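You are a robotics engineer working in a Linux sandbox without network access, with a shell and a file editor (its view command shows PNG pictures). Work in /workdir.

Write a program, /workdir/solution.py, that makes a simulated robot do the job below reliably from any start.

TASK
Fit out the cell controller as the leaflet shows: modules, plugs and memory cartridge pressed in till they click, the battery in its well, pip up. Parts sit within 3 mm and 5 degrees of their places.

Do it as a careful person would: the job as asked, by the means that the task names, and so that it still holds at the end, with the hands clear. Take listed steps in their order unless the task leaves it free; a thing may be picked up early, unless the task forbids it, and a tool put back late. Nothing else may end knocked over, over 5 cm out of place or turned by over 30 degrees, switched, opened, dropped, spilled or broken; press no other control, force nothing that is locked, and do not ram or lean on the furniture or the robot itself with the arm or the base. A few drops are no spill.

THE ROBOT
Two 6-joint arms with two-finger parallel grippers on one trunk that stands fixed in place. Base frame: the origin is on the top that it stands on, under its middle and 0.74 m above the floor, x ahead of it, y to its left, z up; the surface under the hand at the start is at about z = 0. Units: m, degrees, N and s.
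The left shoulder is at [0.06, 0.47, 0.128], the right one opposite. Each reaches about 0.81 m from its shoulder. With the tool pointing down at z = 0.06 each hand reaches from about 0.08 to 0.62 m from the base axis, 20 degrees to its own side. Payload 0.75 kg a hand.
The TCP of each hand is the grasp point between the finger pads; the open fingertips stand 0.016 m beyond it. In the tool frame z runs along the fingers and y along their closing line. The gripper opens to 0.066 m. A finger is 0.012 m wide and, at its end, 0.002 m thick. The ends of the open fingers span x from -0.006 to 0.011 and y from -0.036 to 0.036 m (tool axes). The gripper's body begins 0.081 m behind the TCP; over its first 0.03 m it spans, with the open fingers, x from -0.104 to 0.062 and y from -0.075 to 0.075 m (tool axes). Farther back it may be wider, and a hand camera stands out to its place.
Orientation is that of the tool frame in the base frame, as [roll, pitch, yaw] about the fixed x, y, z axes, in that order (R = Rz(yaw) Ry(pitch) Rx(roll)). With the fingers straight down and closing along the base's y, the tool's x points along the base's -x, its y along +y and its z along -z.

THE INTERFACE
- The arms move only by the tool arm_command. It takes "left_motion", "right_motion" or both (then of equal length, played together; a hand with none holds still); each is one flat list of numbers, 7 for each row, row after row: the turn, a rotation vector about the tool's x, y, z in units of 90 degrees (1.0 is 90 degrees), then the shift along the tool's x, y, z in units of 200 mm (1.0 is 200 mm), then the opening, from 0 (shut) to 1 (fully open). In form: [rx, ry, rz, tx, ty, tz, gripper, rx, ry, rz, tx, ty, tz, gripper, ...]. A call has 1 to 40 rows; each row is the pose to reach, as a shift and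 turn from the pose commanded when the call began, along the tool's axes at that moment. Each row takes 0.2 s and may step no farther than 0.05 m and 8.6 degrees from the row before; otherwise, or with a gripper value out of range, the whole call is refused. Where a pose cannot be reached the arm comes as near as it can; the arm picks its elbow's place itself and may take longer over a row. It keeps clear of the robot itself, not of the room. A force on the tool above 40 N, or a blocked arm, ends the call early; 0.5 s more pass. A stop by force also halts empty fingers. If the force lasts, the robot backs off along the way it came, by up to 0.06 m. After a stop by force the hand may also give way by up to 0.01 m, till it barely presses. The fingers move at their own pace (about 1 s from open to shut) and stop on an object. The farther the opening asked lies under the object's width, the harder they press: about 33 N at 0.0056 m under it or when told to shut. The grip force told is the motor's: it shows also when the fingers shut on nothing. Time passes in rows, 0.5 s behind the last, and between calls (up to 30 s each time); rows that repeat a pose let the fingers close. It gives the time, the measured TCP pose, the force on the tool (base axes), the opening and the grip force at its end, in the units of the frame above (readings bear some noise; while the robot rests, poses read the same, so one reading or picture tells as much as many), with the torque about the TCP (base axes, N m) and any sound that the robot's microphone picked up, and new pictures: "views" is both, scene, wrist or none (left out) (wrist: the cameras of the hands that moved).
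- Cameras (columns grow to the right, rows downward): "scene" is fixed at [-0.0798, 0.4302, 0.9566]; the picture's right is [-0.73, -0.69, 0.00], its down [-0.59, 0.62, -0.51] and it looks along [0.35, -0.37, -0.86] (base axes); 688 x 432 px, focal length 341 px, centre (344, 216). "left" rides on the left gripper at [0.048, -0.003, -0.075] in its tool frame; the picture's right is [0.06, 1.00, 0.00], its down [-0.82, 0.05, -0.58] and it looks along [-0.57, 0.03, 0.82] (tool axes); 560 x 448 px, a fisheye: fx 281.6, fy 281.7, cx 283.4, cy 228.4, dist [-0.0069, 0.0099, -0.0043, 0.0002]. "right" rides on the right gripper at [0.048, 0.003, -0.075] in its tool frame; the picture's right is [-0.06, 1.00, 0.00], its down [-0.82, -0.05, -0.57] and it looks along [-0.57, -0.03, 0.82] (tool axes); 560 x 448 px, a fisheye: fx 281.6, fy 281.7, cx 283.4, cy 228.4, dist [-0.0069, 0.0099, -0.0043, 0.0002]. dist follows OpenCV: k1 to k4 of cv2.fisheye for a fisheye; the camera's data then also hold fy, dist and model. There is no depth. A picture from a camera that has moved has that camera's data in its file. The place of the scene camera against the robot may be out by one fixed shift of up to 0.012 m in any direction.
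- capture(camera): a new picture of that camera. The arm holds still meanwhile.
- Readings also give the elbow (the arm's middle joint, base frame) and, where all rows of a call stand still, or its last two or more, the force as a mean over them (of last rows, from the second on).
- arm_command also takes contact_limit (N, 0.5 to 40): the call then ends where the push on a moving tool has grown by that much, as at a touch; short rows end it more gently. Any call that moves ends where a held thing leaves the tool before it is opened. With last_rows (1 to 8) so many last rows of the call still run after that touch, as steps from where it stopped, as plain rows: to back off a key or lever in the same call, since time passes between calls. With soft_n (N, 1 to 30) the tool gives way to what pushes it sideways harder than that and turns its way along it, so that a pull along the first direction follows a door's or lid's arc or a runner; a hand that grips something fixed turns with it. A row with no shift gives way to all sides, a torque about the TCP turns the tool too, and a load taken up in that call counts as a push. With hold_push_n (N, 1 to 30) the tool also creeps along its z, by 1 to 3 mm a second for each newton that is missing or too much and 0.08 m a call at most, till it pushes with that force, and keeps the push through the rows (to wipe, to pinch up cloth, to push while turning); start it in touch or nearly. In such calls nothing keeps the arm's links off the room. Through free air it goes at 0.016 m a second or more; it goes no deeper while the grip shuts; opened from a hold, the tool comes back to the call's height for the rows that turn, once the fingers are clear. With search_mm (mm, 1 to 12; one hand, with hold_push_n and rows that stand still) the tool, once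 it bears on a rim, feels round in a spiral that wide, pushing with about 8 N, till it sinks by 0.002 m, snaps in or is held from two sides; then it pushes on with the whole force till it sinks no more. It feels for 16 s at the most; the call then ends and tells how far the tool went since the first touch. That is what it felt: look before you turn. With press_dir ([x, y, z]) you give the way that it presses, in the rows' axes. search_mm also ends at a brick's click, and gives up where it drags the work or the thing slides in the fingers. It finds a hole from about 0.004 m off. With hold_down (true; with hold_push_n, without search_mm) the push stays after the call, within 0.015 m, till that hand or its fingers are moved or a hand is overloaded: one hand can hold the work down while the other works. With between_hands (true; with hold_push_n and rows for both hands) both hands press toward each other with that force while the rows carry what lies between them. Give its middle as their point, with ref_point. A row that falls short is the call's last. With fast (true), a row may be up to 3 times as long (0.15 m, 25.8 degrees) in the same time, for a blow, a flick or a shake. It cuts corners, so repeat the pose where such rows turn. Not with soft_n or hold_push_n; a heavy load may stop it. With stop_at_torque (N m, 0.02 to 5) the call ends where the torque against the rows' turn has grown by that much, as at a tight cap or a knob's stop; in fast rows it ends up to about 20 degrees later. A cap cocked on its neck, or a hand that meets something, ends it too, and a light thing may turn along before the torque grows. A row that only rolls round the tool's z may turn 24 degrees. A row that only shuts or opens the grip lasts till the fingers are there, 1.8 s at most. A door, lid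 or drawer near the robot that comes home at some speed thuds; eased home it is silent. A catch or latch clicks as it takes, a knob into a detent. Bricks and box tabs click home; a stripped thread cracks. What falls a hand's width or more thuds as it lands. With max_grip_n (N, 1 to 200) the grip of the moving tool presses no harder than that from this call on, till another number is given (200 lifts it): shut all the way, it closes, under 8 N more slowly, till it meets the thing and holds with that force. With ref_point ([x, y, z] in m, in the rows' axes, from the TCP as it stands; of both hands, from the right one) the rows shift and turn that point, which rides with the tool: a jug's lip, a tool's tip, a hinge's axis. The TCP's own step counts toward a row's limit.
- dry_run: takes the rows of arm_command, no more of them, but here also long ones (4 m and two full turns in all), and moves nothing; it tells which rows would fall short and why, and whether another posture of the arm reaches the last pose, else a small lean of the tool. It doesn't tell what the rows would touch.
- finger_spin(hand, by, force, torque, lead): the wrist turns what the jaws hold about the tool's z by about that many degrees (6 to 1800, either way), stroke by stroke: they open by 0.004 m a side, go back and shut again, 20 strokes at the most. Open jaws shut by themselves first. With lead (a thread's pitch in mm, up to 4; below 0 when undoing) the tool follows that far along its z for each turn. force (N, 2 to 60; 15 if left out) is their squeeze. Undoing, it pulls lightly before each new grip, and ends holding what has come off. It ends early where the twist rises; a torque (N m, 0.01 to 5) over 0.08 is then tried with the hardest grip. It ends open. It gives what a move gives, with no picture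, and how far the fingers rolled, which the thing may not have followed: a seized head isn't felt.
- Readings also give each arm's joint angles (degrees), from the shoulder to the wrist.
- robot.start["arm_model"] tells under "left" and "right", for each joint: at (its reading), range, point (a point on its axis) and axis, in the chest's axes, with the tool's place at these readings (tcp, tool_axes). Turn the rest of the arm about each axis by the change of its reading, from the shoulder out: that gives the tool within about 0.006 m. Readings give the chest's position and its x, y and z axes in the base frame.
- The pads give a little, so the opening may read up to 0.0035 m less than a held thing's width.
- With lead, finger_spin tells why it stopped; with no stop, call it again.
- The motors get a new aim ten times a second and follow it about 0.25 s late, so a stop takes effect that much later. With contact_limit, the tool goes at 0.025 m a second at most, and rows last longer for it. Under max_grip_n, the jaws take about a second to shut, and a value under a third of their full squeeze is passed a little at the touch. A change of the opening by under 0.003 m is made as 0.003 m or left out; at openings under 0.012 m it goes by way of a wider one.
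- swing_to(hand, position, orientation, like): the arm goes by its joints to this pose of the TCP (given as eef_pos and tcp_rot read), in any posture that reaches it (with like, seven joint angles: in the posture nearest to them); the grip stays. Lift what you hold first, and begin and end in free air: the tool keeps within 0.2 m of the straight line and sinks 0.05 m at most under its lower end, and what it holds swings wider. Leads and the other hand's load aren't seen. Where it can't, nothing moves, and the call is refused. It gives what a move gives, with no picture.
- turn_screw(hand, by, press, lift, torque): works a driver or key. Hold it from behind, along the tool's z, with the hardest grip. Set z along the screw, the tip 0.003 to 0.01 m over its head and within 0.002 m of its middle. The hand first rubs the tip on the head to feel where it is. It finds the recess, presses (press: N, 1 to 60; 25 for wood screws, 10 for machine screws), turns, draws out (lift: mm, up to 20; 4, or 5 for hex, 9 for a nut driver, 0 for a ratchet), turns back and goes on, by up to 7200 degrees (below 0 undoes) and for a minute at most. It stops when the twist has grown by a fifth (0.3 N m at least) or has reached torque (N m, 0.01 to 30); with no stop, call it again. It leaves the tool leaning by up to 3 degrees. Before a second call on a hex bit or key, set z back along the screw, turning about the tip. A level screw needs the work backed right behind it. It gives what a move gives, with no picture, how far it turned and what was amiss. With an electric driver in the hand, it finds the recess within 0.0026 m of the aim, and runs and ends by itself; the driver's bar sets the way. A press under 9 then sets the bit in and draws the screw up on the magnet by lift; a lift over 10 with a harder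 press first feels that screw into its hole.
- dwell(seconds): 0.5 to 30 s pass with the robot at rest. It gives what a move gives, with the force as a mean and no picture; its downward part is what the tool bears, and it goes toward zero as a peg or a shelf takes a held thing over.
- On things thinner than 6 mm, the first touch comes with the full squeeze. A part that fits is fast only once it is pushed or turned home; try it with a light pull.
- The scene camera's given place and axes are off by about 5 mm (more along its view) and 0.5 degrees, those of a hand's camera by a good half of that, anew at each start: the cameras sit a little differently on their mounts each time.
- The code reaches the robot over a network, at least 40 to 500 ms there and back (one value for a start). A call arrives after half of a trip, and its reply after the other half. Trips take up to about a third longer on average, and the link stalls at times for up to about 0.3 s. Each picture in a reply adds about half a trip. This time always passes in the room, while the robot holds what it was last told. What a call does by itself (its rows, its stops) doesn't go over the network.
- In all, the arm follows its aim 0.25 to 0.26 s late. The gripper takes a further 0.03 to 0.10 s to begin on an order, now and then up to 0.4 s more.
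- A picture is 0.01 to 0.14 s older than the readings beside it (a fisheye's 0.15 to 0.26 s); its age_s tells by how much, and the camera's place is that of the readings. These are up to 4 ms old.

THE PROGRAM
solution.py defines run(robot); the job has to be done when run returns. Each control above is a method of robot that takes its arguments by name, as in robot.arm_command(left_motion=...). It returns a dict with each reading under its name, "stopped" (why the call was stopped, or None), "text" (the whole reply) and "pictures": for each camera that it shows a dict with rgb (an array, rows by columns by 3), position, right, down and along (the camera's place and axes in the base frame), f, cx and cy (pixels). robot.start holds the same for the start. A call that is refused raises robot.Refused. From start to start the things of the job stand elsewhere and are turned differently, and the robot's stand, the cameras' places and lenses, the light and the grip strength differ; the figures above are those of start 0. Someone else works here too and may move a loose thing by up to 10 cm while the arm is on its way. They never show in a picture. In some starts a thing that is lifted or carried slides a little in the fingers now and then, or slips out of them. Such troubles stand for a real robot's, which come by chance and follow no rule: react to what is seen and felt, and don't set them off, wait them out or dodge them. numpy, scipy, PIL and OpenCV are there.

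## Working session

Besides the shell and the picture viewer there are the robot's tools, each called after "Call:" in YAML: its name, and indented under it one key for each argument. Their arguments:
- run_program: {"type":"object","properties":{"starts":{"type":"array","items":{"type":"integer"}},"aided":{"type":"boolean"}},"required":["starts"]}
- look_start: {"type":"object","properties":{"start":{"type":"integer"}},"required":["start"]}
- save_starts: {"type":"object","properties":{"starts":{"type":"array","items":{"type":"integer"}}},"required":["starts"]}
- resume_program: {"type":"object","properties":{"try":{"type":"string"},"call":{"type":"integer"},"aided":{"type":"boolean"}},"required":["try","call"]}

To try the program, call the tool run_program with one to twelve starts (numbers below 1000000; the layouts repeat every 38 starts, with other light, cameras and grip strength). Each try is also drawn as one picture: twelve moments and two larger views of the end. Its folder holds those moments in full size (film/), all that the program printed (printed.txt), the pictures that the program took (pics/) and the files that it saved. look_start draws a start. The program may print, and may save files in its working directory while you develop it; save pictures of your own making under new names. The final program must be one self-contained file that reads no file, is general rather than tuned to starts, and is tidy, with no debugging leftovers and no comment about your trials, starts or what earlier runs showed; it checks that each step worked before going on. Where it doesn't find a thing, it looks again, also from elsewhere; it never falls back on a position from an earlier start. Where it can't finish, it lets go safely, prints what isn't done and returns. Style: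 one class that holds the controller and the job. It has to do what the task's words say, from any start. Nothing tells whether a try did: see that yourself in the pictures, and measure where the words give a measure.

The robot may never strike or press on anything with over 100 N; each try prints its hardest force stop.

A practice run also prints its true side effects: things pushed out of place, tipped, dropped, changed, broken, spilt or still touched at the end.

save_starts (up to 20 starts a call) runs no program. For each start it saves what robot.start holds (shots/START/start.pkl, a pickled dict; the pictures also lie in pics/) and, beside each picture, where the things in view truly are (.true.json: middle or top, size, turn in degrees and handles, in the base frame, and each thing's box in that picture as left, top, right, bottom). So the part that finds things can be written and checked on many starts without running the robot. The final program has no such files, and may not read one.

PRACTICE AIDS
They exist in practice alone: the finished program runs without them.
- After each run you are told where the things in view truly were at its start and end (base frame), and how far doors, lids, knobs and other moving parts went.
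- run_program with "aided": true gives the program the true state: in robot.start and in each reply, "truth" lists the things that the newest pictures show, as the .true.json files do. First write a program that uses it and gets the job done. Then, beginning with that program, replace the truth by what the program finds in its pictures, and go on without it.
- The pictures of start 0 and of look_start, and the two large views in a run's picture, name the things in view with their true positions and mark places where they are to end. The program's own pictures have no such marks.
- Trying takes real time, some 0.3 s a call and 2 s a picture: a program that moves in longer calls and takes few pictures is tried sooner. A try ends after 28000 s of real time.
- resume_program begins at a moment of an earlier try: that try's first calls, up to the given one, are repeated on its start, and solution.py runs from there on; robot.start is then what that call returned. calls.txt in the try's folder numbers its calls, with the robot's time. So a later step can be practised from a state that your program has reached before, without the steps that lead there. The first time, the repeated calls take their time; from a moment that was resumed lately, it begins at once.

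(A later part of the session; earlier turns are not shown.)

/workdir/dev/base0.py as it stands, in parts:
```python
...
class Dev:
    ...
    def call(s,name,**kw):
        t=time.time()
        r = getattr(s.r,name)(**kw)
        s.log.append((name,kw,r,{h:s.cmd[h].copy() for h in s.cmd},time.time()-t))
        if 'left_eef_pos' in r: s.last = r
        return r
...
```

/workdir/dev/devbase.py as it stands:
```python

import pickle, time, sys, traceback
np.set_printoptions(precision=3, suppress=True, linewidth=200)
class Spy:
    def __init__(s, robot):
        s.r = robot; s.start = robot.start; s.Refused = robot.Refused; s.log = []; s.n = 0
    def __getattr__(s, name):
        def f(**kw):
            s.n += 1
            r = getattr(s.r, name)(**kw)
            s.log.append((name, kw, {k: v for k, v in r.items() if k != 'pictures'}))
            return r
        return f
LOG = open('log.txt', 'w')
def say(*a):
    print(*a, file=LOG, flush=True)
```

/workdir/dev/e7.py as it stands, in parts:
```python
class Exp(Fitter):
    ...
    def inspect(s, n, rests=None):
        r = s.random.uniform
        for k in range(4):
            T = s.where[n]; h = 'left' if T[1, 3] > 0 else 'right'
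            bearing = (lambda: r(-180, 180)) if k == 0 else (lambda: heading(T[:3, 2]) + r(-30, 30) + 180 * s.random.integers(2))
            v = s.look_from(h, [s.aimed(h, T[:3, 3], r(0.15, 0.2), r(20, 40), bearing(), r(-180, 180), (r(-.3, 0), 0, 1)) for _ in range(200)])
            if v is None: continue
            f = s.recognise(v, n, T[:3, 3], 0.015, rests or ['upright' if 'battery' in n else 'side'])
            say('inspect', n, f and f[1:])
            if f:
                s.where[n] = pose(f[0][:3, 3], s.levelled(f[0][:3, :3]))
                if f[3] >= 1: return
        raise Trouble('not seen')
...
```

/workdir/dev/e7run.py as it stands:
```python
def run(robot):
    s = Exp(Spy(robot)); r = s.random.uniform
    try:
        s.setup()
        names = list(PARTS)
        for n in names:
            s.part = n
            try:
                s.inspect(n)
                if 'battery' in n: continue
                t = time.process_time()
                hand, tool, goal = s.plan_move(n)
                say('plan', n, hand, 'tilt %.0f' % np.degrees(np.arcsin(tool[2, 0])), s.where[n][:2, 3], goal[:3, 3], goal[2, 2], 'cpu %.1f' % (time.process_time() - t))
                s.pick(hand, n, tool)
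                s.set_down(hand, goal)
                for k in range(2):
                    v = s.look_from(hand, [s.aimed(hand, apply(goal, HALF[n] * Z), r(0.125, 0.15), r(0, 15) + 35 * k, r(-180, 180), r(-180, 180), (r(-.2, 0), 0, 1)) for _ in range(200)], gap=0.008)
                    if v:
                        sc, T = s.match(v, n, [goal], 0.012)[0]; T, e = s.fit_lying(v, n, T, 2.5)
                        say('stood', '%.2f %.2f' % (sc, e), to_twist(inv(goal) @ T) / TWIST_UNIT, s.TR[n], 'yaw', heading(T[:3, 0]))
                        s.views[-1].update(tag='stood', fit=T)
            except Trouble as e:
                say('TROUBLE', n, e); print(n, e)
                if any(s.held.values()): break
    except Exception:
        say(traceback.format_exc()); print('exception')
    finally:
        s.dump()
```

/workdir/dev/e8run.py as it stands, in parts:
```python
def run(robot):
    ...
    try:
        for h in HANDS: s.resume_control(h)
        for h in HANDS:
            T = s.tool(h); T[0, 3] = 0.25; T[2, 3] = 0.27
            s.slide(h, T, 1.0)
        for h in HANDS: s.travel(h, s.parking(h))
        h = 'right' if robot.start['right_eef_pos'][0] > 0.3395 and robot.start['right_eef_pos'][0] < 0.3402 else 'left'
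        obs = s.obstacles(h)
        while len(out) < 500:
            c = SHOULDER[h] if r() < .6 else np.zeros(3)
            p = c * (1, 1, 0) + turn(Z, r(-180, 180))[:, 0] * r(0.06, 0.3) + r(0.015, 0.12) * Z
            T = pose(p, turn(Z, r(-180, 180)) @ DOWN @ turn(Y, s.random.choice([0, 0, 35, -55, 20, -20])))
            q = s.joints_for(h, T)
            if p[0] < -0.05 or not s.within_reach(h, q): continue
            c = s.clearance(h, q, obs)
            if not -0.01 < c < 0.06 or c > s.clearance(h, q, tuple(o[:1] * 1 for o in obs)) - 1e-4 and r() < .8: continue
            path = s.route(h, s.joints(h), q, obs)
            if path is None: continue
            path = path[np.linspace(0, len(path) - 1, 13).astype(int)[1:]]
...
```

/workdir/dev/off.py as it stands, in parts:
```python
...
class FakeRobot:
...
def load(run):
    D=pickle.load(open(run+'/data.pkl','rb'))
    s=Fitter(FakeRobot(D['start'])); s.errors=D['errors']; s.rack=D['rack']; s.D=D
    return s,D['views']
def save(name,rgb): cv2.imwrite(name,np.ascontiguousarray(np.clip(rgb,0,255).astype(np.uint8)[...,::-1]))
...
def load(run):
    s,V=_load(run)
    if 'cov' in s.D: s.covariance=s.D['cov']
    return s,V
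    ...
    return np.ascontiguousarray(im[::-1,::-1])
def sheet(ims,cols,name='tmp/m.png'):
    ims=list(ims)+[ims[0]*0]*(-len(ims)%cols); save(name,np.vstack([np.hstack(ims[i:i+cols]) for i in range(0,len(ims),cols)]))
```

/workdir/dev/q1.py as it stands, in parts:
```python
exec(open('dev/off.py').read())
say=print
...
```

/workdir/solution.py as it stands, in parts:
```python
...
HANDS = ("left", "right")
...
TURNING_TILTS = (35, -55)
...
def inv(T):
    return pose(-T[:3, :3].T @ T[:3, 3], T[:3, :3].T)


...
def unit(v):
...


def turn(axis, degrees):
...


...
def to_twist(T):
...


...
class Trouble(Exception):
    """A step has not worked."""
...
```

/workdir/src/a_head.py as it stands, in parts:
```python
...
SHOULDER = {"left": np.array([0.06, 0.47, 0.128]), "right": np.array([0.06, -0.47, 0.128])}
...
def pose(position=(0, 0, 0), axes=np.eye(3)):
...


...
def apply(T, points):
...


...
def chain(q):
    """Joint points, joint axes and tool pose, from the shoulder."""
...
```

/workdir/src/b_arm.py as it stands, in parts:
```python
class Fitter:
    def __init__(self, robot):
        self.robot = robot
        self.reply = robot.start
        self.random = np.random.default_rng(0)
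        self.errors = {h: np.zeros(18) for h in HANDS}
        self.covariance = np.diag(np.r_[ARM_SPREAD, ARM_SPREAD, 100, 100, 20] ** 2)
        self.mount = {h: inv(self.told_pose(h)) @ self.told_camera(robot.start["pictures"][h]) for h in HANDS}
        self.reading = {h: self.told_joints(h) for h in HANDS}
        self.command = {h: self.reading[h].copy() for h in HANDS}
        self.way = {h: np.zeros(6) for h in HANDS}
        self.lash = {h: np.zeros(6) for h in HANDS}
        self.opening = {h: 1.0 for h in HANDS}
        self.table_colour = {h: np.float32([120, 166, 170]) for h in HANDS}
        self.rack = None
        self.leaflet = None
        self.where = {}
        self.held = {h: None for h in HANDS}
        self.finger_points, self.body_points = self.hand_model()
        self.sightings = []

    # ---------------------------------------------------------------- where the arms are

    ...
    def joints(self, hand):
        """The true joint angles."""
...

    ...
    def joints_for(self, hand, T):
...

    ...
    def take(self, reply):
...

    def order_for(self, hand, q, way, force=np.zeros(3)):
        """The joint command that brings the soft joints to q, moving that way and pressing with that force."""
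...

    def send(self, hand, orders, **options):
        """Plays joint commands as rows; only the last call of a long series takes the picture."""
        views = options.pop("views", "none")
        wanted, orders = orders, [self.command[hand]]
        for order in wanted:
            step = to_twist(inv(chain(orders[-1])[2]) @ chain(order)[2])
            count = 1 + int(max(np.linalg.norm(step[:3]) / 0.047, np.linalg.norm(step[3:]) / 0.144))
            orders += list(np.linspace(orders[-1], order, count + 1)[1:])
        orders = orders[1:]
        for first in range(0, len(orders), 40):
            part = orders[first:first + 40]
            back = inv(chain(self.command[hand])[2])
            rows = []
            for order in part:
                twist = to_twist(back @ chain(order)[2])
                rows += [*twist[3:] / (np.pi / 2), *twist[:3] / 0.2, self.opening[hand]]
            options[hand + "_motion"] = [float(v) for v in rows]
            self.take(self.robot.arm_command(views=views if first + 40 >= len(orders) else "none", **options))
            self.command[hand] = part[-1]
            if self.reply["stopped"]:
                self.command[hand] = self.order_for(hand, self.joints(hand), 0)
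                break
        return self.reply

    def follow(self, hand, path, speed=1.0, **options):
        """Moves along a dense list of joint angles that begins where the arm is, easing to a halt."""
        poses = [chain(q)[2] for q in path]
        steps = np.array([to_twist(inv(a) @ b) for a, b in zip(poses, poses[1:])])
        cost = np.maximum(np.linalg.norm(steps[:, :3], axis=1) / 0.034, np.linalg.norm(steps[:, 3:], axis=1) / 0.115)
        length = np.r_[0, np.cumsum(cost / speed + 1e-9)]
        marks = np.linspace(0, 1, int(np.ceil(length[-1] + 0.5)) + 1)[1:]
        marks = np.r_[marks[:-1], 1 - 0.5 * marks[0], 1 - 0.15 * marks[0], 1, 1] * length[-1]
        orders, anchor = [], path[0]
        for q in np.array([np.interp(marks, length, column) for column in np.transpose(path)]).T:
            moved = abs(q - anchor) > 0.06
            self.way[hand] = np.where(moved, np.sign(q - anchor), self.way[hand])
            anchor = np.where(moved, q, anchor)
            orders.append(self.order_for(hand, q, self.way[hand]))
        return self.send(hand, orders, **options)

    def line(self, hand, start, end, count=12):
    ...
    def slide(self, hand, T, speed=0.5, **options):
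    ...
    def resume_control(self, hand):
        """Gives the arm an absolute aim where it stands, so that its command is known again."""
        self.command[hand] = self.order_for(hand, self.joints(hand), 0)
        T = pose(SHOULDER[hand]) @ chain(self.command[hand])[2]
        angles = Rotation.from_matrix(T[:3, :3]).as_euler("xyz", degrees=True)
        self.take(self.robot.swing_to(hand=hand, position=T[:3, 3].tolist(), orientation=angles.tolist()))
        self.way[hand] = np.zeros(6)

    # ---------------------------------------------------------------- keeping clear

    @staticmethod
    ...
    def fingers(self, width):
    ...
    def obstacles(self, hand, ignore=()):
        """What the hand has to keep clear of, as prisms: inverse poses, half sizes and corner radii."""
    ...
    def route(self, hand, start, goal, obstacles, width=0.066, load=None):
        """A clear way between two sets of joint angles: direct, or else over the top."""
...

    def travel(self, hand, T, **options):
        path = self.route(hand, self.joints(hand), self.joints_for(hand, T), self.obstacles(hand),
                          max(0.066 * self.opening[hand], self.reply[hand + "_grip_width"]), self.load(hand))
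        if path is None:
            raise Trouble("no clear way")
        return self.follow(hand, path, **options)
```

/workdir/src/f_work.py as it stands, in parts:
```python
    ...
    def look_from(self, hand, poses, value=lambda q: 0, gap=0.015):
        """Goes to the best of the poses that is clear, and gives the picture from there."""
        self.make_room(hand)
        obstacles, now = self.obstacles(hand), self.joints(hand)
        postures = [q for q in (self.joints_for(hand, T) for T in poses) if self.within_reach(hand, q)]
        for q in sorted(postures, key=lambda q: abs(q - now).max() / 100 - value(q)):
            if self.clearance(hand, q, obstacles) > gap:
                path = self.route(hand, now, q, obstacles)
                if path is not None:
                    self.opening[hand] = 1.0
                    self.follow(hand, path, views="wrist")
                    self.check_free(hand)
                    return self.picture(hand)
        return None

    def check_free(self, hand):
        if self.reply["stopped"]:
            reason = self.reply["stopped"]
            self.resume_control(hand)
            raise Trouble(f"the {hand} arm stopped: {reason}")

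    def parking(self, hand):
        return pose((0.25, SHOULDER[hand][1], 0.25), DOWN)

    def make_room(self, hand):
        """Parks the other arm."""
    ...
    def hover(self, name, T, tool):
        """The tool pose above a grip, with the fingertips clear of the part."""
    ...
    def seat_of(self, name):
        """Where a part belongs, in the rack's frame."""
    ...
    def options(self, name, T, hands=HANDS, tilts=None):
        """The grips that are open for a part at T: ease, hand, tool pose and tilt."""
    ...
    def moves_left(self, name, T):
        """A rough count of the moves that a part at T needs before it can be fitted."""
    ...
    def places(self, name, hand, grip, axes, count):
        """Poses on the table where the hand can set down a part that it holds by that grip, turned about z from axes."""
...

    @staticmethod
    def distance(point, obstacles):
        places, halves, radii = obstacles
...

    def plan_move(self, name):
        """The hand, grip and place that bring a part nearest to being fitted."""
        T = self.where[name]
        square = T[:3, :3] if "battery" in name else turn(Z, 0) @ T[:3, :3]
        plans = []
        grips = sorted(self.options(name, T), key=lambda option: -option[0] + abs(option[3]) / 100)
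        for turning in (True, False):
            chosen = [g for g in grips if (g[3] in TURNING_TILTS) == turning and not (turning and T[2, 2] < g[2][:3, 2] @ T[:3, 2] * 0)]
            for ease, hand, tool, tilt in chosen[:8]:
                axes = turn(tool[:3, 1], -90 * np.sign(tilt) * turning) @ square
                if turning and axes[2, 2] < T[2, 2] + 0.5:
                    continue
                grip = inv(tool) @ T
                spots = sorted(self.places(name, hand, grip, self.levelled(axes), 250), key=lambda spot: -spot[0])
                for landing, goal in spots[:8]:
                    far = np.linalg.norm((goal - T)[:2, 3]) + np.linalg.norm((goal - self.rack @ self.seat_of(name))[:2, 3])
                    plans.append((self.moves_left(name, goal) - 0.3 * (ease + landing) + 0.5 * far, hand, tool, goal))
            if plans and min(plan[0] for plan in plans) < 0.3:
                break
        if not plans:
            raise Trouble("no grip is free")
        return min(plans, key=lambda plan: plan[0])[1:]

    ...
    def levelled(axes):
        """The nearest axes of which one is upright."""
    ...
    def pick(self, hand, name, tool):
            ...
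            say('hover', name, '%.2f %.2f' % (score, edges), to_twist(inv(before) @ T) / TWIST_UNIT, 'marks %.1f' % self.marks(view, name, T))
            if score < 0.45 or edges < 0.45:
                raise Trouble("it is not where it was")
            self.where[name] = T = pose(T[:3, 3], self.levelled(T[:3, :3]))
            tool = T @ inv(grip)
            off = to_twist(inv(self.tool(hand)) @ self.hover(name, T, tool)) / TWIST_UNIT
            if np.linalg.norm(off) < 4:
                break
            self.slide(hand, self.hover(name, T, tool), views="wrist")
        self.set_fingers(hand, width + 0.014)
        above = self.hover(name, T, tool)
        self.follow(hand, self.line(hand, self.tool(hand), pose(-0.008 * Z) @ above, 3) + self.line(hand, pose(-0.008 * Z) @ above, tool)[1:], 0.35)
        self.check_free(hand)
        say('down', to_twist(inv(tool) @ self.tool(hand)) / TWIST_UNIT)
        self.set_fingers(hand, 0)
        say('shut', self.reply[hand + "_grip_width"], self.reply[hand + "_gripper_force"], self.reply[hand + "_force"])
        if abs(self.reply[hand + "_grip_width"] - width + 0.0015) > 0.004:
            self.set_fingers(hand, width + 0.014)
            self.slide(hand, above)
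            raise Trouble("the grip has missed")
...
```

Call:
run_program:
  starts: [0,1]
  aided: true

```text
start 0: the program ran to its end; ended at 13 s after 7 calls; force stops 0; side effects: none; picture: runs/011_start0/film.png
truly, at the start (base frame, m): backup battery middle [0.47, 0.346, 0.013], turned 126.0 degrees; power module middle [0.181, 0.007, 0.022], turned -87.0 degrees; processor module middle [0.365, 0.306, 0.022], turned -152.0 degrees; input module middle [0.076, 0.302, 0.013], turned -165.0 degrees; output module middle [0.178, -0.238, 0.013], turned -92.0 degrees; analogue module middle [0.196, -0.329, 0.013], turned 157.0 degrees; safety module middle [0.431, -0.408, 0.013], turned -116.0 degrees; blue terminal plug middle [0.389, -0.287, 0.007], turned 132.0 degrees; red terminal plug middle [0.312, -0.299, 0.007], turned 101.0 degrees; green terminal plug middle [0.329, -0.358, 0.007], turned 161.0 degrees; yellow terminal plug middle [0.54, -0.245, 0.007], turned 106.0 degrees; orange supply plug middle [0.242, 0.211, 0.007], turned 87.0 degrees; memory cartridge middle [0.304, 0.217, 0.006], turned 34.0 degrees; leaflet middle [0.556, 0.091, 0.133], turned -86.0 degrees
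truly, at the end (base frame, m): backup battery middle [0.47, 0.346, 0.013], turned 126.0 degrees; power module middle [0.181, 0.007, 0.022], turned -87.0 degrees; processor module middle [0.365, 0.306, 0.022], turned -152.0 degrees; input module middle [0.076, 0.302, 0.013], turned -165.0 degrees; output module middle [0.178, -0.238, 0.013], turned -92.0 degrees; analogue module middle [0.196, -0.329, 0.013], turned 157.0 degrees; safety module middle [0.431, -0.408, 0.013], turned -116.0 degrees; blue terminal plug middle [0.389, -0.287, 0.007], turned 132.0 degrees; red terminal plug middle [0.312, -0.299, 0.007], turned 101.0 degrees; green terminal plug middle [0.329, -0.358, 0.007], turned 161.0 degrees; yellow terminal plug middle [0.54, -0.245, 0.007], turned 106.0 degrees; orange supply plug middle [0.242, 0.211, 0.007], turned 87.0 degrees; memory cartridge middle [0.304, 0.217, 0.006], turned 34.0 degrees
exception

start 1: the program ran to its end; ended at 13 s after 6 calls; force stops 0; side effects: none; picture: runs/011_start1/film.png
truly, at the start (base frame, m): backup battery middle [0.118, 0.17, 0.013], turned -84.0 degrees; power module middle [0.35, 0.156, 0.022], turned -74.0 degrees; processor module middle [0.43, 0.332, 0.022], turned -140.0 degrees; input module middle [0.284, 0.252, 0.013], turned 108.0 degrees; output module middle [0.287, -0.261, 0.013], turned 150.0 degrees; analogue module middle [0.407, -0.375, 0.013], turned 20.0 degrees; safety module middle [0.401, -0.189, 0.013], turned 74.0 degrees; blue terminal plug middle [0.393, -0.273, 0.007], turned 173.0 degrees; red terminal plug middle [0.253, 0.133, 0.007], turned 151.0 degrees; green terminal plug middle [0.124, -0.351, 0.007], turned -166.0 degrees; yellow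 terminal plug middle [0.329, -0.464, 0.007], turned -9.0 degrees; orange supply plug middle [0.358, 0.282, 0.007], turned 57.0 degrees; memory cartridge middle [0.183, 0.244, 0.006], turned 109.0 degrees; leaflet middle [0.569, -0.033, 0.133], turned -92.0 degrees
truly, at the end (base frame, m): backup battery middle [0.118, 0.17, 0.013], turned -84.0 degrees; power module middle [0.35, 0.156, 0.022], turned -74.0 degrees; processor module middle [0.43, 0.332, 0.022], turned -140.0 degrees; input module middle [0.284, 0.252, 0.013], turned 108.0 degrees; output module middle [0.287, -0.261, 0.013], turned 150.0 degrees; analogue module middle [0.407, -0.375, 0.013], turned 20.0 degrees; safety module middle [0.401, -0.189, 0.013], turned 74.0 degrees; blue terminal plug middle [0.393, -0.273, 0.007], turned 173.0 degrees; red terminal plug middle [0.253, 0.133, 0.007], turned 151.0 degrees; green terminal plug middle [0.124, -0.351, 0.007], turned -166.0 degrees; yellow terminal plug middle [0.329, -0.464, 0.007], turned -9.0 degrees; orange supply plug middle [0.358, 0.282, 0.007], turned 57.0 degrees; memory cartridge middle [0.183, 0.244, 0.006], turned 109.0 degrees
exception
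```

```bash
cd /workdir && cat runs/011_start0/log.txt | tail -12; cat runs/011_start0/calls.txt | cut -c1-200
```

```text
Traceback (most recent call last):
  File "solution.py", line 1012, in run
    if not -0.01 < c < 0.06 or c > s.clearance(h, q, tuple(o[:1] * 1 for o in obs)) - 1e-4 and r() < .8: continue
                                   ~~~~~~~~~~~^^^^^^^^^^^^^^^^^^^^^^^^^^^^^^^^^^^^^
  File "solution.py", line 355, in clearance
    gaps = np.minimum(np.hypot(across, beyond[:, 2]).min(0), cloud[:, 2])
                      ~~~~~~~~~~~~~~~~~~~~~~~~~~~~~~~~~~^^^
ValueError: zero-size array to reduction operation minimum which has no identity

1 0.8 s swing_to
2 1.6 s swing_to
3 3.4 s arm_command
4 5.4 s arm_command
5 8.6 s arm_command
6 12.5 s arm_command
7 12.6 s dry_run
```

```bash
cd /workdir && sed -i 's/if not -0.01 < c < 0.06 or c > s.clearance.*/if c < -0.012: continue/; s/r(0.06, 0.3) + r(0.015/r(0.06, 0.24) + r(0.025/; s/len(out) < 500/len(out) < 600/' dev/e8run.py && cat src/*.py dev/devbase.py dev/e8run.py > solution.py
```

```text
(no output)
```

Call:
run_program:
  starts: [0]

```text
start 0: the program ran to its end; ended at 89 s after 606 calls; force stops 0; side effects: none; picture: runs/012_start0/film.png
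truly, at the start (base frame, m): backup battery middle [0.47, 0.346, 0.013], turned 126.0 degrees; power module middle [0.181, 0.007, 0.022], turned -87.0 degrees; processor module middle [0.365, 0.306, 0.022], turned -152.0 degrees; input module middle [0.076, 0.302, 0.013], turned -165.0 degrees; output module middle [0.178, -0.238, 0.013], turned -92.0 degrees; analogue module middle [0.196, -0.329, 0.013], turned 157.0 degrees; safety module middle [0.431, -0.408, 0.013], turned -116.0 degrees; blue terminal plug middle [0.389, -0.287, 0.007], turned 132.0 degrees; red terminal plug middle [0.312, -0.299, 0.007], turned 101.0 degrees; green terminal plug middle [0.329, -0.358, 0.007], turned 161.0 degrees; yellow terminal plug middle [0.54, -0.245, 0.007], turned 106.0 degrees; orange supply plug middle [0.242, 0.211, 0.007], turned 87.0 degrees; memory cartridge middle [0.304, 0.217, 0.006], turned 34.0 degrees; leaflet middle [0.556, 0.091, 0.133], turned -86.0 degrees
truly, at the end (base frame, m): backup battery middle [0.47, 0.346, 0.013], turned 126.0 degrees; power module middle [0.181, 0.007, 0.022], turned -87.0 degrees; processor module middle [0.365, 0.306, 0.022], turned -152.0 degrees; input module middle [0.076, 0.302, 0.013], turned -165.0 degrees; output module middle [0.178, -0.238, 0.013], turned -92.0 degrees; analogue module middle [0.196, -0.329, 0.013], turned 157.0 degrees; safety module middle [0.431, -0.408, 0.013], turned -116.0 degrees; blue terminal plug middle [0.389, -0.287, 0.007], turned 132.0 degrees; red terminal plug middle [0.312, -0.299, 0.007], turned 101.0 degrees; green terminal plug middle [0.329, -0.358, 0.007], turned 161.0 degrees; yellow terminal plug middle [0.54, -0.245, 0.007], turned 106.0 degrees; orange supply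 plug middle [0.242, 0.211, 0.007], turned 87.0 degrees; memory cartridge middle [0.304, 0.217, 0.006], turned 34.0 degrees
```

```bash
cd /workdir && python3 - <<'E'
exec(open('dev/off.py').read())
import re,collections
O=pickle.load(open('runs/012_start0/dry.pkl','rb'))
print(O[0][0],[o[3] for o in O[:1]])
c=collections.Counter(re.sub(r'[\d.]+','#',o[3]['text'])[:200] for o in O)
for k,n in c.most_common(5): print(n,k)
D=pickle.load(open('runs/010_start3/data.pkl','rb')); s=Fitter(FakeRobot(D['start']))
rows=[]
for h,q,c,r in O:
    P,A,T=chain(q); T=pose(SHOULDER[h])@T
    bad='row 12' in r['text']; short=re.findall(r'row 12[^;]*; short by ([\d.]+)',r['text'])
    near='own' if np.linalg.norm((T[:3,3]-SHOULDER[h])[:2])<.26 else 'pole'
    rows.append((near,c,bad))
for near in ('own','pole'):
    for lo,hi in zip(np.arange(-.012,.05,.004),np.arange(-.008,.06,.004)):
        x=[b for n,c,b in rows if n==near and lo<=c<hi]; print(near,'%.3f'%lo,len(x),sum(x),end=' | ')
    print()
E
```

```text
right [{'stopped': None, 'text': 'every row is in reach', 'every row is in reach': ''}]
320 every row is in reach
54 right hand would fall short: row # (row #: the arm would meet the robot's body; short by # m and # degrees; no clear posture reaches the last pose from here)
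37 right hand would fall short: row #, # (row #: the arm would meet the robot's body; short by # m and # degrees; no clear posture reaches the last pose from here)
24 right hand would fall short: row #, #, # (row #: joint # at its end (# is at the shoulder); short by # m and # degrees; another posture of the arm reaches the last pose)
23 right hand would fall short: row # (row #: joint # at its end (# is at the shoulder); short by # m and # degrees; another posture of the arm reaches the last pose)
own -0.012 19 4 | own -0.008 142 56 | own -0.004 15 8 | own 0.000 12 3 | own 0.004 20 3 | own 0.008 22 8 | own 0.012 16 3 | own 0.016 13 3 | own 0.020 19 4 | own 0.024 17 3 | own 0.028 14 0 | own 0.032 11 3 | own 0.036 17 1 | own 0.040 6 0 | own 0.044 7 1 | own 0.048 12 1 | 
pole -0.012 2 0 | pole -0.008 36 8 | pole -0.004 5 0 | pole 0.000 4 1 | pole 0.004 7 0 | pole 0.008 9 0 | pole 0.012 12 2 | pole 0.016 8 0 | pole 0.020 6 1 | pole 0.024 6 0 | pole 0.028 10 2 | pole 0.032 11 1 | pole 0.036 12 0 | pole 0.040 1 0 | pole 0.044 9 0 | pole 0.048 7 1 | 
```

```bash
cd /workdir && python3 - <<'E'
exec(open('dev/off.py').read())
import re,collections
O=pickle.load(open('runs/012_start0/dry.pkl','rb'))
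c=collections.Counter(re.sub(r'\d\.\d+|\d+\.\d','#',re.sub(r'row[s]? [\d, ]+','R',o[3]['text']))[24:110] for o in O if o[2]>0)
for k,n in c.most_common(12): print(n,k)
for h,q,c,r in O:
    if c>0.004 and 'every' not in r['text']:
        P,A,T=chain(q); d=np.hypot(*T[:2,3])
        print('%.3f'%c,q.round(),'r %.2f z %.2f'%(d,T[2,3]+.128),re.sub(r'right hand would fall short: |the arm would meet the |at its end.*?\);|; another.*|; no clear.*| degrees|short by','',r['text'])[:80]) if 'body' in r['text'] else 0
print([(j['range']) for j in pickle.load(open('shots/0/start.pkl','rb'))['arm_model']['right']['joints']] if 1 else '')
E
```

```text
273 
63 ort: R(R: joint 6 at its end (1 is at the shoulder); short by # m and # degrees; anoth
37 ort: R(R: the arm would meet the robot's body; short by # m and # degrees; no clear po
7 ort: R(R: joint 6 at its end (1 is at the shoulder); short by # m and # degrees; no cl
1 ort: R(R: joint 5 at its end (1 is at the shoulder); short by # m and # degrees; anoth
0.005 [ 37. -32. 151.   0.  61. -96.] r 0.15 z 0.07 row 12 (row 12: robot's body;  0.018 m and 11.0
0.024 [-103.    2.  143.   27.   86. -161.] r 0.14 z 0.07 row 11, 12 (row 11: robot's body;  0.01 m and 6.0
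0.011 [-57. -21. 163.  67.  24.  81.] r 0.23 z 0.03 row 12 (row 12: robot's body;  0.007 m and 57.0
0.004 [-126.  -30.  148.   -5.   81.  -13.] r 0.10 z 0.09 row 11, 12 (row 11: robot's body;  0.016 m and 5.0
0.026 [-121.  -26.  153.    0.   53.  -35.] r 0.16 z 0.04 row 12 (row 12: robot's body;  0.006 m and 1.0
0.024 [-78.  -7. 141. -12.  79. -15.] r 0.14 z 0.06 row 12 (row 12: robot's body;  0.007 m and 1.0
0.007 [-155.   -5.  144.    4.   76.    5.] r 0.12 z 0.04 row 11, 12 (row 11: robot's body;  0.015 m and 6.0
0.021 [ 29. -26. 150.   0.  55.  80.] r 0.17 z 0.05 row 12 (row 12: robot's body;  0.005 m and 1.0
0.009 [  23.   -3.  142.   20.   94. -164.] r 0.12 z 0.09 row 12 (row 12: robot's body;  0.016 m and 13.0
0.025 [ 44. -22. 147.   9.  73.  21.] r 0.13 z 0.07 row 11, 12 (row 11: robot's body;  0.007 m and 1.0
0.034 [ 58. -12. 140.  13.  85.  18.] r 0.14 z 0.09 row 12 (row 12: robot's body;  0.016 m and 3.0
0.019 [-39. -28. 150.   0.  58.  97.] r 0.17 z 0.06 row 12 (row 12: robot's body;  0.003 m and 2.0
0.005 [ 43. -29. 151.   0.  58. 111.] r 0.16 z 0.06 row 12 (row 12: robot's body;  0.016 m and 5.0
0.004 [-136.  -30.  148.   -1.   82.   -2.] r 0.10 z 0.09 row 11, 12 (row 11: robot's body;  0.012 m and 5.0
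0.021 [   7.    4.  143.   31.   82. -160.] r 0.15 z 0.06 row 11, 12 (row 11: robot's body;  0.005 m and 3.0
0.011 [ 27. -12. 148. -10.  62. 159.] r 0.15 z 0.03 row 11, 12 (row 11: robot's body;  0.003 m and 2.0
0.012 [-143.  -12.  150.   29.   68.   34.] r 0.15 z 0.05 row 11, 12 (row 11: robot's body;  0.017 m and 10.0
0.011 [142. -41. 149.   0.  72.  20.] r 0.13 z 0.10 row 12 (row 12: robot's body;  0.011 m and 3.0
0.011 [-12. -21. 153.   0.  48. 124.] r 0.17 z 0.03 row 12 (row 12: robot's body;  0.009 m and 6.0
0.008 [-29. -20. 146.   0.  89.   0.] r 0.08 z 0.09 row 11, 12 (row 11: robot's body;  0.004 m and 1.0
0.009 [ 69.  -5. 144.   3.  77.   3.] r 0.12 z 0.05 row 12 (row 12: robot's body;  0.025 m and 7.0
0.016 [ 52.   6. 144. -32.  79. 161.] r 0.16 z 0.04 row 12 (row 12: robot's body;  0.01 m and 9.0
0.010 [-143.    7.  147.   36.   75. -161.] r 0.16 z 0.03 row 11, 12 (row 11: robot's body;  0.008 m and 3.0
0.021 [ 87. -18. 151.  34.  67.  46.] r 0.17 z 0.06 row 12 (row 12: robot's body;  0.019 m and 2.0
0.017 [ -2.  11. 135. -19.  87. 167.] r 0.15 z 0.05 row 12 (row 12: robot's body;  0.009 m and 7.0
0.005 [-29. -15. 149.   6.  65.  14.] r 0.13 z 0.04 row 12 (row 12: robot's body;  0.016 m and 4.0
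0.006 [-58.   9. 146. -36.  74. 163.] r 0.16 z 0.03 row 11, 12 (row 11: robot's body;  0.02 m and 216.0
0.021 [ 92. -28. 144.  -7.  83. -19.] r 0.12 z 0.10 row 12 (row 12: robot's body;  0.005 m and 3.0
0.010 [ 81. -27. 151.  21.  64.  61.] r 0.16 z 0.07 row 12 (row 12: robot's body;  0.01 m and 0.0
0.016 [-132.  -21.  149.   -1.   72.   -2.] r 0.12 z 0.06 row 12 (row 12: robot's body;  0.029 m and 11.0
0.013 [  8. -29. 160. -49.  32. -97.] r 0.23 z 0.06 row 12 (row 12: robot's body;  0.006 m and 5.0
0.009 [124. -25. 155.   0.  49.  95.] r 0.16 z 0.03 row 11, 12 (row 11: robot's body;  0.029 m and 2.0Traceback (most recent call last):
  File "<stdin>", line 10, in <module>
KeyError: 'joints'
```

```bash
cd /workdir && python3 - <<'E'
exec(open('dev/off.py').read())
import re,collections
O=pickle.load(open('runs/012_start0/dry.pkl','rb'))
print(pickle.load(open('shots/0/start.pkl','rb'))['arm_model']['right'])
print(sorted(int(q[5]) for h,q,c,r in O if 'joint 6' in r['text']))
print(sorted(int(q[5]) for h,q,c,r in O if 'every' in r['text'] and abs(q[5])>100))
print([(q.round(),r['text'][28:120]) for h,q,c,r in O if 'joint 6' in r['text']][:4])
D=pickle.load(open('runs/010_start3/data.pkl','rb')); s=Fitter(FakeRobot(D['start']))
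loc=np.vstack([*s.fingers(.066),s.body_points])
W=np.zeros((700,1400,3),np.uint8)
for good in (0,1):
  for h,q,c,r in O:
    if ('every' in r['text'])!=good or (not good and 'body' not in r['text']): continue
    T=pose((0,0,.128))@chain(q)[2]; P=apply(T,loc)
    for k,ctr in enumerate(([0,0],[-.06,.47])):
        d=np.linalg.norm(P[:,:2]-ctr,axis=1)
        if good:
            for a,z in zip(d,P[:,2]): cv2.circle(W,(int(k*700+a*3000),int(690-z*2000)),1,(0,255,0),-1) if a<.2 else 0
        elif d.min()<.15:
            for a,z in zip(d,P[:,2]): cv2.circle(W,(int(k*700+a*3000),int(690-z*2000)),0,(255,0,0),-1) if a<.2 else 0
for k in (0,1):
  for a in np.arange(0,.21,.02): cv2.putText(W,'%d'%round(a*1000),(int(k*700+a*3000),695),0,.4,(255,255,255))
for z in np.arange(0,.35,.02): cv2.putText(W,'%d'%round(z*1000),(0,int(690-z*2000)),0,.4,(255,255,255))
save('tmp/m.png',W)
E
```

```text
{'at': [53.31, 23.32, 0.0, 60.12, 0.01, 97.47, 53.01], 'range': [[-175.0, 175.0], [-104.0, 70.0], [0.0, 0.0], [2.0, 178.0], [-175.0, 175.0], [-105.0, 126.0], [-175.0, 175.0]], 'point': [[0.06, -0.47, -0.048], [0.06, -0.47, 0.0], [0.06, -0.47, 0.0], [0.1636, -0.3309, 0.252], [0.2824, -0.1716, 0.2748], [0.3417, -0.092, 0.2862], [0.3407, -0.0933, 0.1815]], 'axis': [[0.0, 0.0, 1.0], [-0.8018, 0.5975, 0.0], [0.0, 0.0, 0.0], [-0.8018, 0.5975, 0.0], [0.5936, 0.7966, 0.1143], [-0.8019, 0.5975, 0.0002], [-0.0097, -0.0126, -0.9999]], 'slides': [False, False, False, False, False, False, False], 'tcp': [0.3399, -0.0945, 0.0865], 'tool_axes': [[-1.0, -0.0043, 0.0089], [-0.0044, 0.9999, -0.0125], [-0.0089, -0.0126, -0.9999]]}
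[-163, -161, -161, -160, -159, -159, -158, -155, -155, -154, -153, -153, -152, -151, -151, -151, -148, -148, -148, -147, -144, -144, -144, -143, -143, -143, -140, -140, -140, -139, -139, -138, -138, -138, -135, -135, -134, -133, -132, -132, -131, -128, -127, -123, -123, -120, -119, -119, -118, -118, -115, -114, -111, -109, -106, -103, -98, -91, -91, -91, -87, -78, -77, -74, -74, -60, -56, -55, -48, -46, -40, 34, 49, 51, 54, 59, 63, 72, 85, 93, 98, 106, 108, 124, 127, 128, 128, 134, 136, 142, 148, 149, 149, 158, 158, 158, 160, 162, 165, 166, 166, 166, 167, 167]
[-167, -167, -166, -165, -165, -165, -165, -163, -161, -161, -160, -160, -158, -155, -154, -154, -154, -153, -151, -149, -146, -142, -140, -139, -139, -138, -136, -132, -132, -129, -128, -127, -127, -126, -124, -124, -124, -122, -118, -118, -118, -112, -110, -108, -108, -106, -104, -103, -101, -100, 100, 101, 103, 104, 104, 104, 105, 106, 106, 107, 107, 107, 108, 108, 109, 109, 110, 112, 112, 112, 116, 116, 116, 117, 119, 120, 121, 121, 122, 123, 123, 125, 126, 126, 126, 127, 127, 130, 130, 131, 131, 133, 135, 135, 135, 136, 137, 137, 138, 140, 140, 143, 143, 144, 144, 145, 146, 147, 148, 149, 151, 153, 154, 155, 155, 156, 157, 158, 158, 159, 159, 159, 160, 160, 164, 164, 165, 165, 165, 166, 166, 167, 167]
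[(array([118., -30., 147., -32.,  81., -55.]), ' row 12 (row 12: joint 6 at its end (1 is at the shoulder); short by 0.008 m and 95.0 degree'), (array([-107.,  -25.,  150.,    0.,   55.,  125.]), ' row 10, 11, 12 (row 10: joint 6 at its end (1 is at the shoulder); short by 0.01 m and 80.0'), (array([  68.,   16.,   95.,    0.,   68., -161.]), ' row 10, 11, 12 (row 10: joint 6 at its end (1 is at the shoulder); short by 0.008 m and 52.'), (array([-154.,  -34.,  147.,   16.,   80.,   50.]), ' row 9, 10, 11, 12 (row 9: joint 6 at its end (1 is at the shoulder); short by 0.011 m and 1')]
```

View /workdir/tmp/m.png

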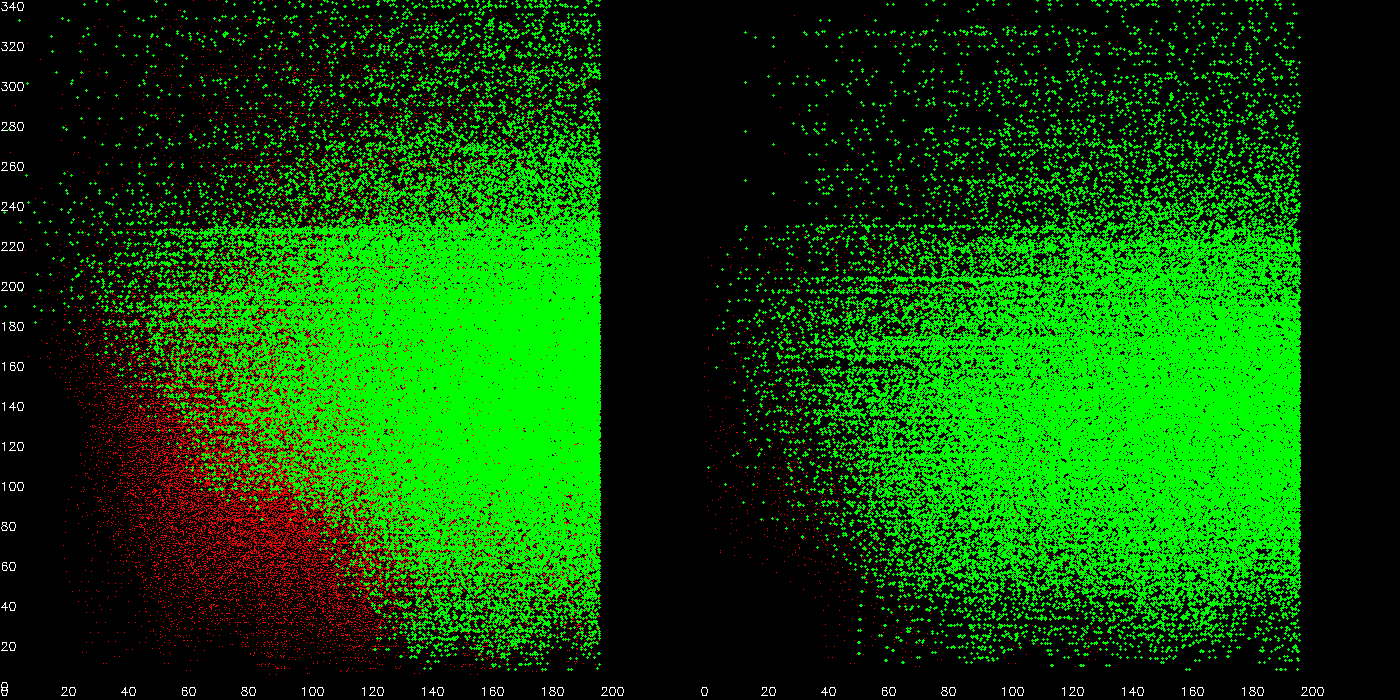

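```bash
cd /workdir && python3 - <<'E'
exec(open('dev/off.py').read())
O=pickle.load(open('runs/012_start0/dry.pkl','rb'))
D=pickle.load(open('runs/010_start3/data.pkl','rb')); s=Fitter(FakeRobot(D['start']))
S=[(pose((0,0,.128))@chain(q)[2],'every' in r['text'],c,q) for h,q,c,r in O if ('every' in r['text'] or 'body' in r['text'])]
own=[x for x in S if np.hypot(*x[0][:2,3])<.26]; good=np.array([x[1] for x in own]); C=np.array([x[2] for x in own])
print(len(own),good.sum())
loc=np.vstack(s.fingers(.066))
res=[]
for name,pts in [('fingers',loc)]+[('tips%d'%w,np.array([(0,y,z) for y in (-w/1000,w/1000) for z in (0.016,-.03,-.08)])) for w in (0,20,36,50)]:
  for z0 in np.arange(-.06,.08,.01):
    for x0 in np.arange(-.02,.021,.01):
      d=np.array([np.linalg.norm(apply(x[0],pts)-(x0,0,z0),axis=1).min() for x in own])
      R=d[~good&(C>0)].max(); res.append(((d[good&(C>0)]<=R).sum(),name,round(z0,3),round(x0,3),round(R,3)))
print(sorted(res)[:8], (good&(C>0)).sum())
pole=[x for x in S if np.hypot(*x[0][:2,3])>=.26]
print([(round(x[2],3),(x[0][:3,3]+(.06,-.47,0)).round(3)) for x in pole if not x[1]])
E
```

```text
355 189
[(np.int64(67), 'fingers', np.float64(0.01), np.float64(0.02), np.float64(0.153)), (np.int64(68), 'fingers', np.float64(0.02), np.float64(0.02), np.float64(0.148)), (np.int64(69), 'fingers', np.float64(0.03), np.float64(0.02), np.float64(0.144)), (np.int64(69), 'fingers', np.float64(0.08), np.float64(0.02), np.float64(0.128)), (np.int64(70), 'fingers', np.float64(0.04), np.float64(0.02), np.float64(0.14)), (np.int64(71), 'fingers', np.float64(0.06), np.float64(0.01), np.float64(0.136)), (np.int64(72), 'fingers', np.float64(0.0), np.float64(0.02), np.float64(0.159)), (np.int64(72), 'fingers', np.float64(0.05), np.float64(0.01), np.float64(0.14))] 166
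[(np.float64(-0.005), array([-0.009, -0.075,  0.03 ])), (np.float64(-0.006), array([0.03 , 0.089, 0.077])), (np.float64(-0.006), array([-0.021, -0.103,  0.089])), (np.float64(-0.006), array([ 0.055, -0.078,  0.028])), (np.float64(-0.006), array([0.07 , 0.071, 0.037])), (np.float64(-0.006), array([-0.048,  0.068,  0.065])), (np.float64(-0.006), array([ 0.061, -0.135,  0.104])), (np.float64(-0.006), array([ 0.046, -0.053,  0.103]))]
```

```bash
cd /workdir && python3 - <<'E'
p='src/b_arm.py'; t=open(p).read()
a=t.index('    def send(self'); b=t.index('    def follow(self')
t=t[:a]+'''    def rows(self, hand, orders):
        """Joint commands as the rows of a call."""
        back, rows, turned = inv(chain(self.command[hand])[2]), [], np.zeros(3)
        for order in orders:
            twist = to_twist(back @ chain(order)[2])
            turned = min(twist[3:], twist[3:] - 2 * np.pi * unit(twist[3:]), key=lambda v: np.linalg.norm(v - turned))
            rows += [*turned / (np.pi / 2), *twist[:3] / 0.2, self.opening[hand]]
        return {hand + "_motion": [float(v) for v in rows]}

    def send(self, hand, wanted, views="none", **options):
        """Plays joint commands, in as many rows and calls as they need; tells whether all were played."""
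        orders = [self.command[hand]]
        for order in wanted:
            step = to_twist(inv(chain(orders[-1])[2]) @ chain(order)[2])
            count = 1 + int(max(np.linalg.norm(step[:3]) / 0.047, np.linalg.norm(step[3:]) / 0.144))
            orders += list(np.linspace(orders[-1], order, count + 1)[1:])
        for first in range(1, len(orders), 40):
            part = orders[first:first + 40]
            self.take(self.robot.arm_command(views=views if first + 40 >= len(orders) else "none", **self.rows(hand, part), **options))
            self.command[hand] = part[-1]
            if self.reply["stopped"] or "out of reach" in self.reply["text"]:
                self.command[hand] = self.order_for(hand, self.joints(hand), 0)
                self.adrift.add(hand)
                return False
        return True

    def accepted(self, hand, path):
        """Whether the robot would go along that path to its end."""
        orders = [self.order_for(hand, path[int(i)], 0) for i in np.linspace(0, len(path) - 1, 40)]
        return "fall short" not in self.robot.dry_run(**self.rows(hand, orders))["text"]

'''+t[b:]
t=t.replace('''        self.way[hand] = np.zeros(6)

    # ---''','''        self.way[hand] = np.zeros(6)
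        self.adrift.discard(hand)

    # ---''')
t=t.replace("        self.sightings = []\n","        self.sightings = []\n        self.adrift = set(HANDS)\n")
t=t.replace('''        return self.follow(hand, path, **options)
''','''        self.require(self.follow(hand, path, **options))

    def require(self, done):
        if not done:
            raise Trouble(self.reply["stopped"] or "the arm has fallen short")
''')
t=t.replace("    def travel(self, hand, T, **options):\n","    def travel(self, hand, T, **options):\n        if hand in self.adrift:\n            self.resume_control(hand)\n")
open(p,'w').write(t)
p='src/f_work.py'; t=open(p).read()
t=t.replace('''                if path is not None:
                    self.opening[hand] = 1.0
                    self.follow(hand, path, views="wrist")
                    self.check_free(hand)
''','''                if path is not None and self.accepted(hand, path):
                    self.opening[hand] = 1.0
                    self.require(self.follow(hand, path, views="wrist"))
''').replace('''        self.make_room(hand)
        obstacles, now''','''        self.make_room(hand)
        if hand in self.adrift:
            self.resume_control(hand)
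        obstacles, now''')
a=t.index('    def check_free'); b=t.index('    def parking'); t=t[:a]+t[b:]
t=t.replace("            self.check_free(hand)\n","").replace("        self.check_free(hand)\n","")
t=t.replace('''            self.slide(hand, self.hover(name, T, tool), views="wrist")''','''            self.require(self.slide(hand, self.hover(name, T, tool), views="wrist"))''')
t=t.replace('''        self.follow(hand, self.line(hand, self.tool(hand), pose(-0.008 * Z) @ above, 3) + self.line(hand, pose(-0.008 * Z) @ above, tool)[1:], 0.35)''','''        self.require(self.follow(hand, self.line(hand, self.tool(hand), pose(-0.008 * Z) @ above, 3) + self.line(hand, pose(-0.008 * Z) @ above, tool)[1:], 0.35))''')
a=t.index('    def plan_move'); b=t.index('    @staticmethod\n    def levelled')
t=t[:a]+'''    def takeable(self, hand, name, tool):
        """Whether the hand has a way to that grip which the robot accepts."""
        T = self.where[name]
        above = self.hover(name, T, tool)
        path = self.route(hand, self.joints(hand), self.joints_for(hand, above), self.obstacles(hand, (name,)))
        return path is not None and self.accepted(hand, [*path, *self.line(hand, above, tool)])

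    def plan_move(self, name):
        """The hand, grip and place that bring a part nearest to being fitted."""
        T, seat = self.where[name], self.rack @ self.seat_of(name)
        plans = []
        grips = sorted(self.options(name, T), key=lambda option: abs(option[3]) / 300 - option[0])
        for turning in (True, False):
            tried = 0
            for ease, hand, tool, tilt in grips:
                axes = turn(tool[:3, 1], -90 * np.sign(tilt) * turning) @ T[:3, :3]
                useful = tilt in TURNING_TILTS and axes[2, 2] > T[2, 2] + 0.5 if turning else tilt not in TURNING_TILTS
                if not useful or tried == 4 or not self.takeable(hand, name, tool):
                    continue
                tried += 1
                spots = self.places(name, hand, inv(tool) @ T, self.levelled(axes), 300)
                spots = [(0.5 * np.linalg.norm((goal - T)[:2, 3]) + np.linalg.norm((goal - seat)[:2, 3]) - 0.3 * (ease + landing), goal)
                         for landing, goal in spots]
                plans += [(cost + self.moves_left(name, goal), hand, tool, goal) for cost, goal in sorted(spots, key=lambda s: s[0])[:8]]
            if plans and min(plan[0] for plan in plans) < 0.3:
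                break
        if not plans:
            raise Trouble("no grip is free")
        return min(plans, key=lambda plan: plan[0])[1:]

'''+t[b:]
open(p,'w').write(t)
E
sed -i "s/if f\[3\] >= 1: return/if f[3] >= 0.8: return/; s/r(20, 40), bearing()/r(20 + 4 * k, 40 + 4 * k), bearing()/" dev/e7.py
sed -i "s/s.TR\[n\], 'yaw'/s.TR[n]['centre'], s.TR[n]['yaw'], s.TR[n]['tilt'], 'yaw'/" dev/e7run.py
cat src/*.py dev/devbase.py dev/e7.py dev/e7run.py > solution.py
```

```text
(no output)
```

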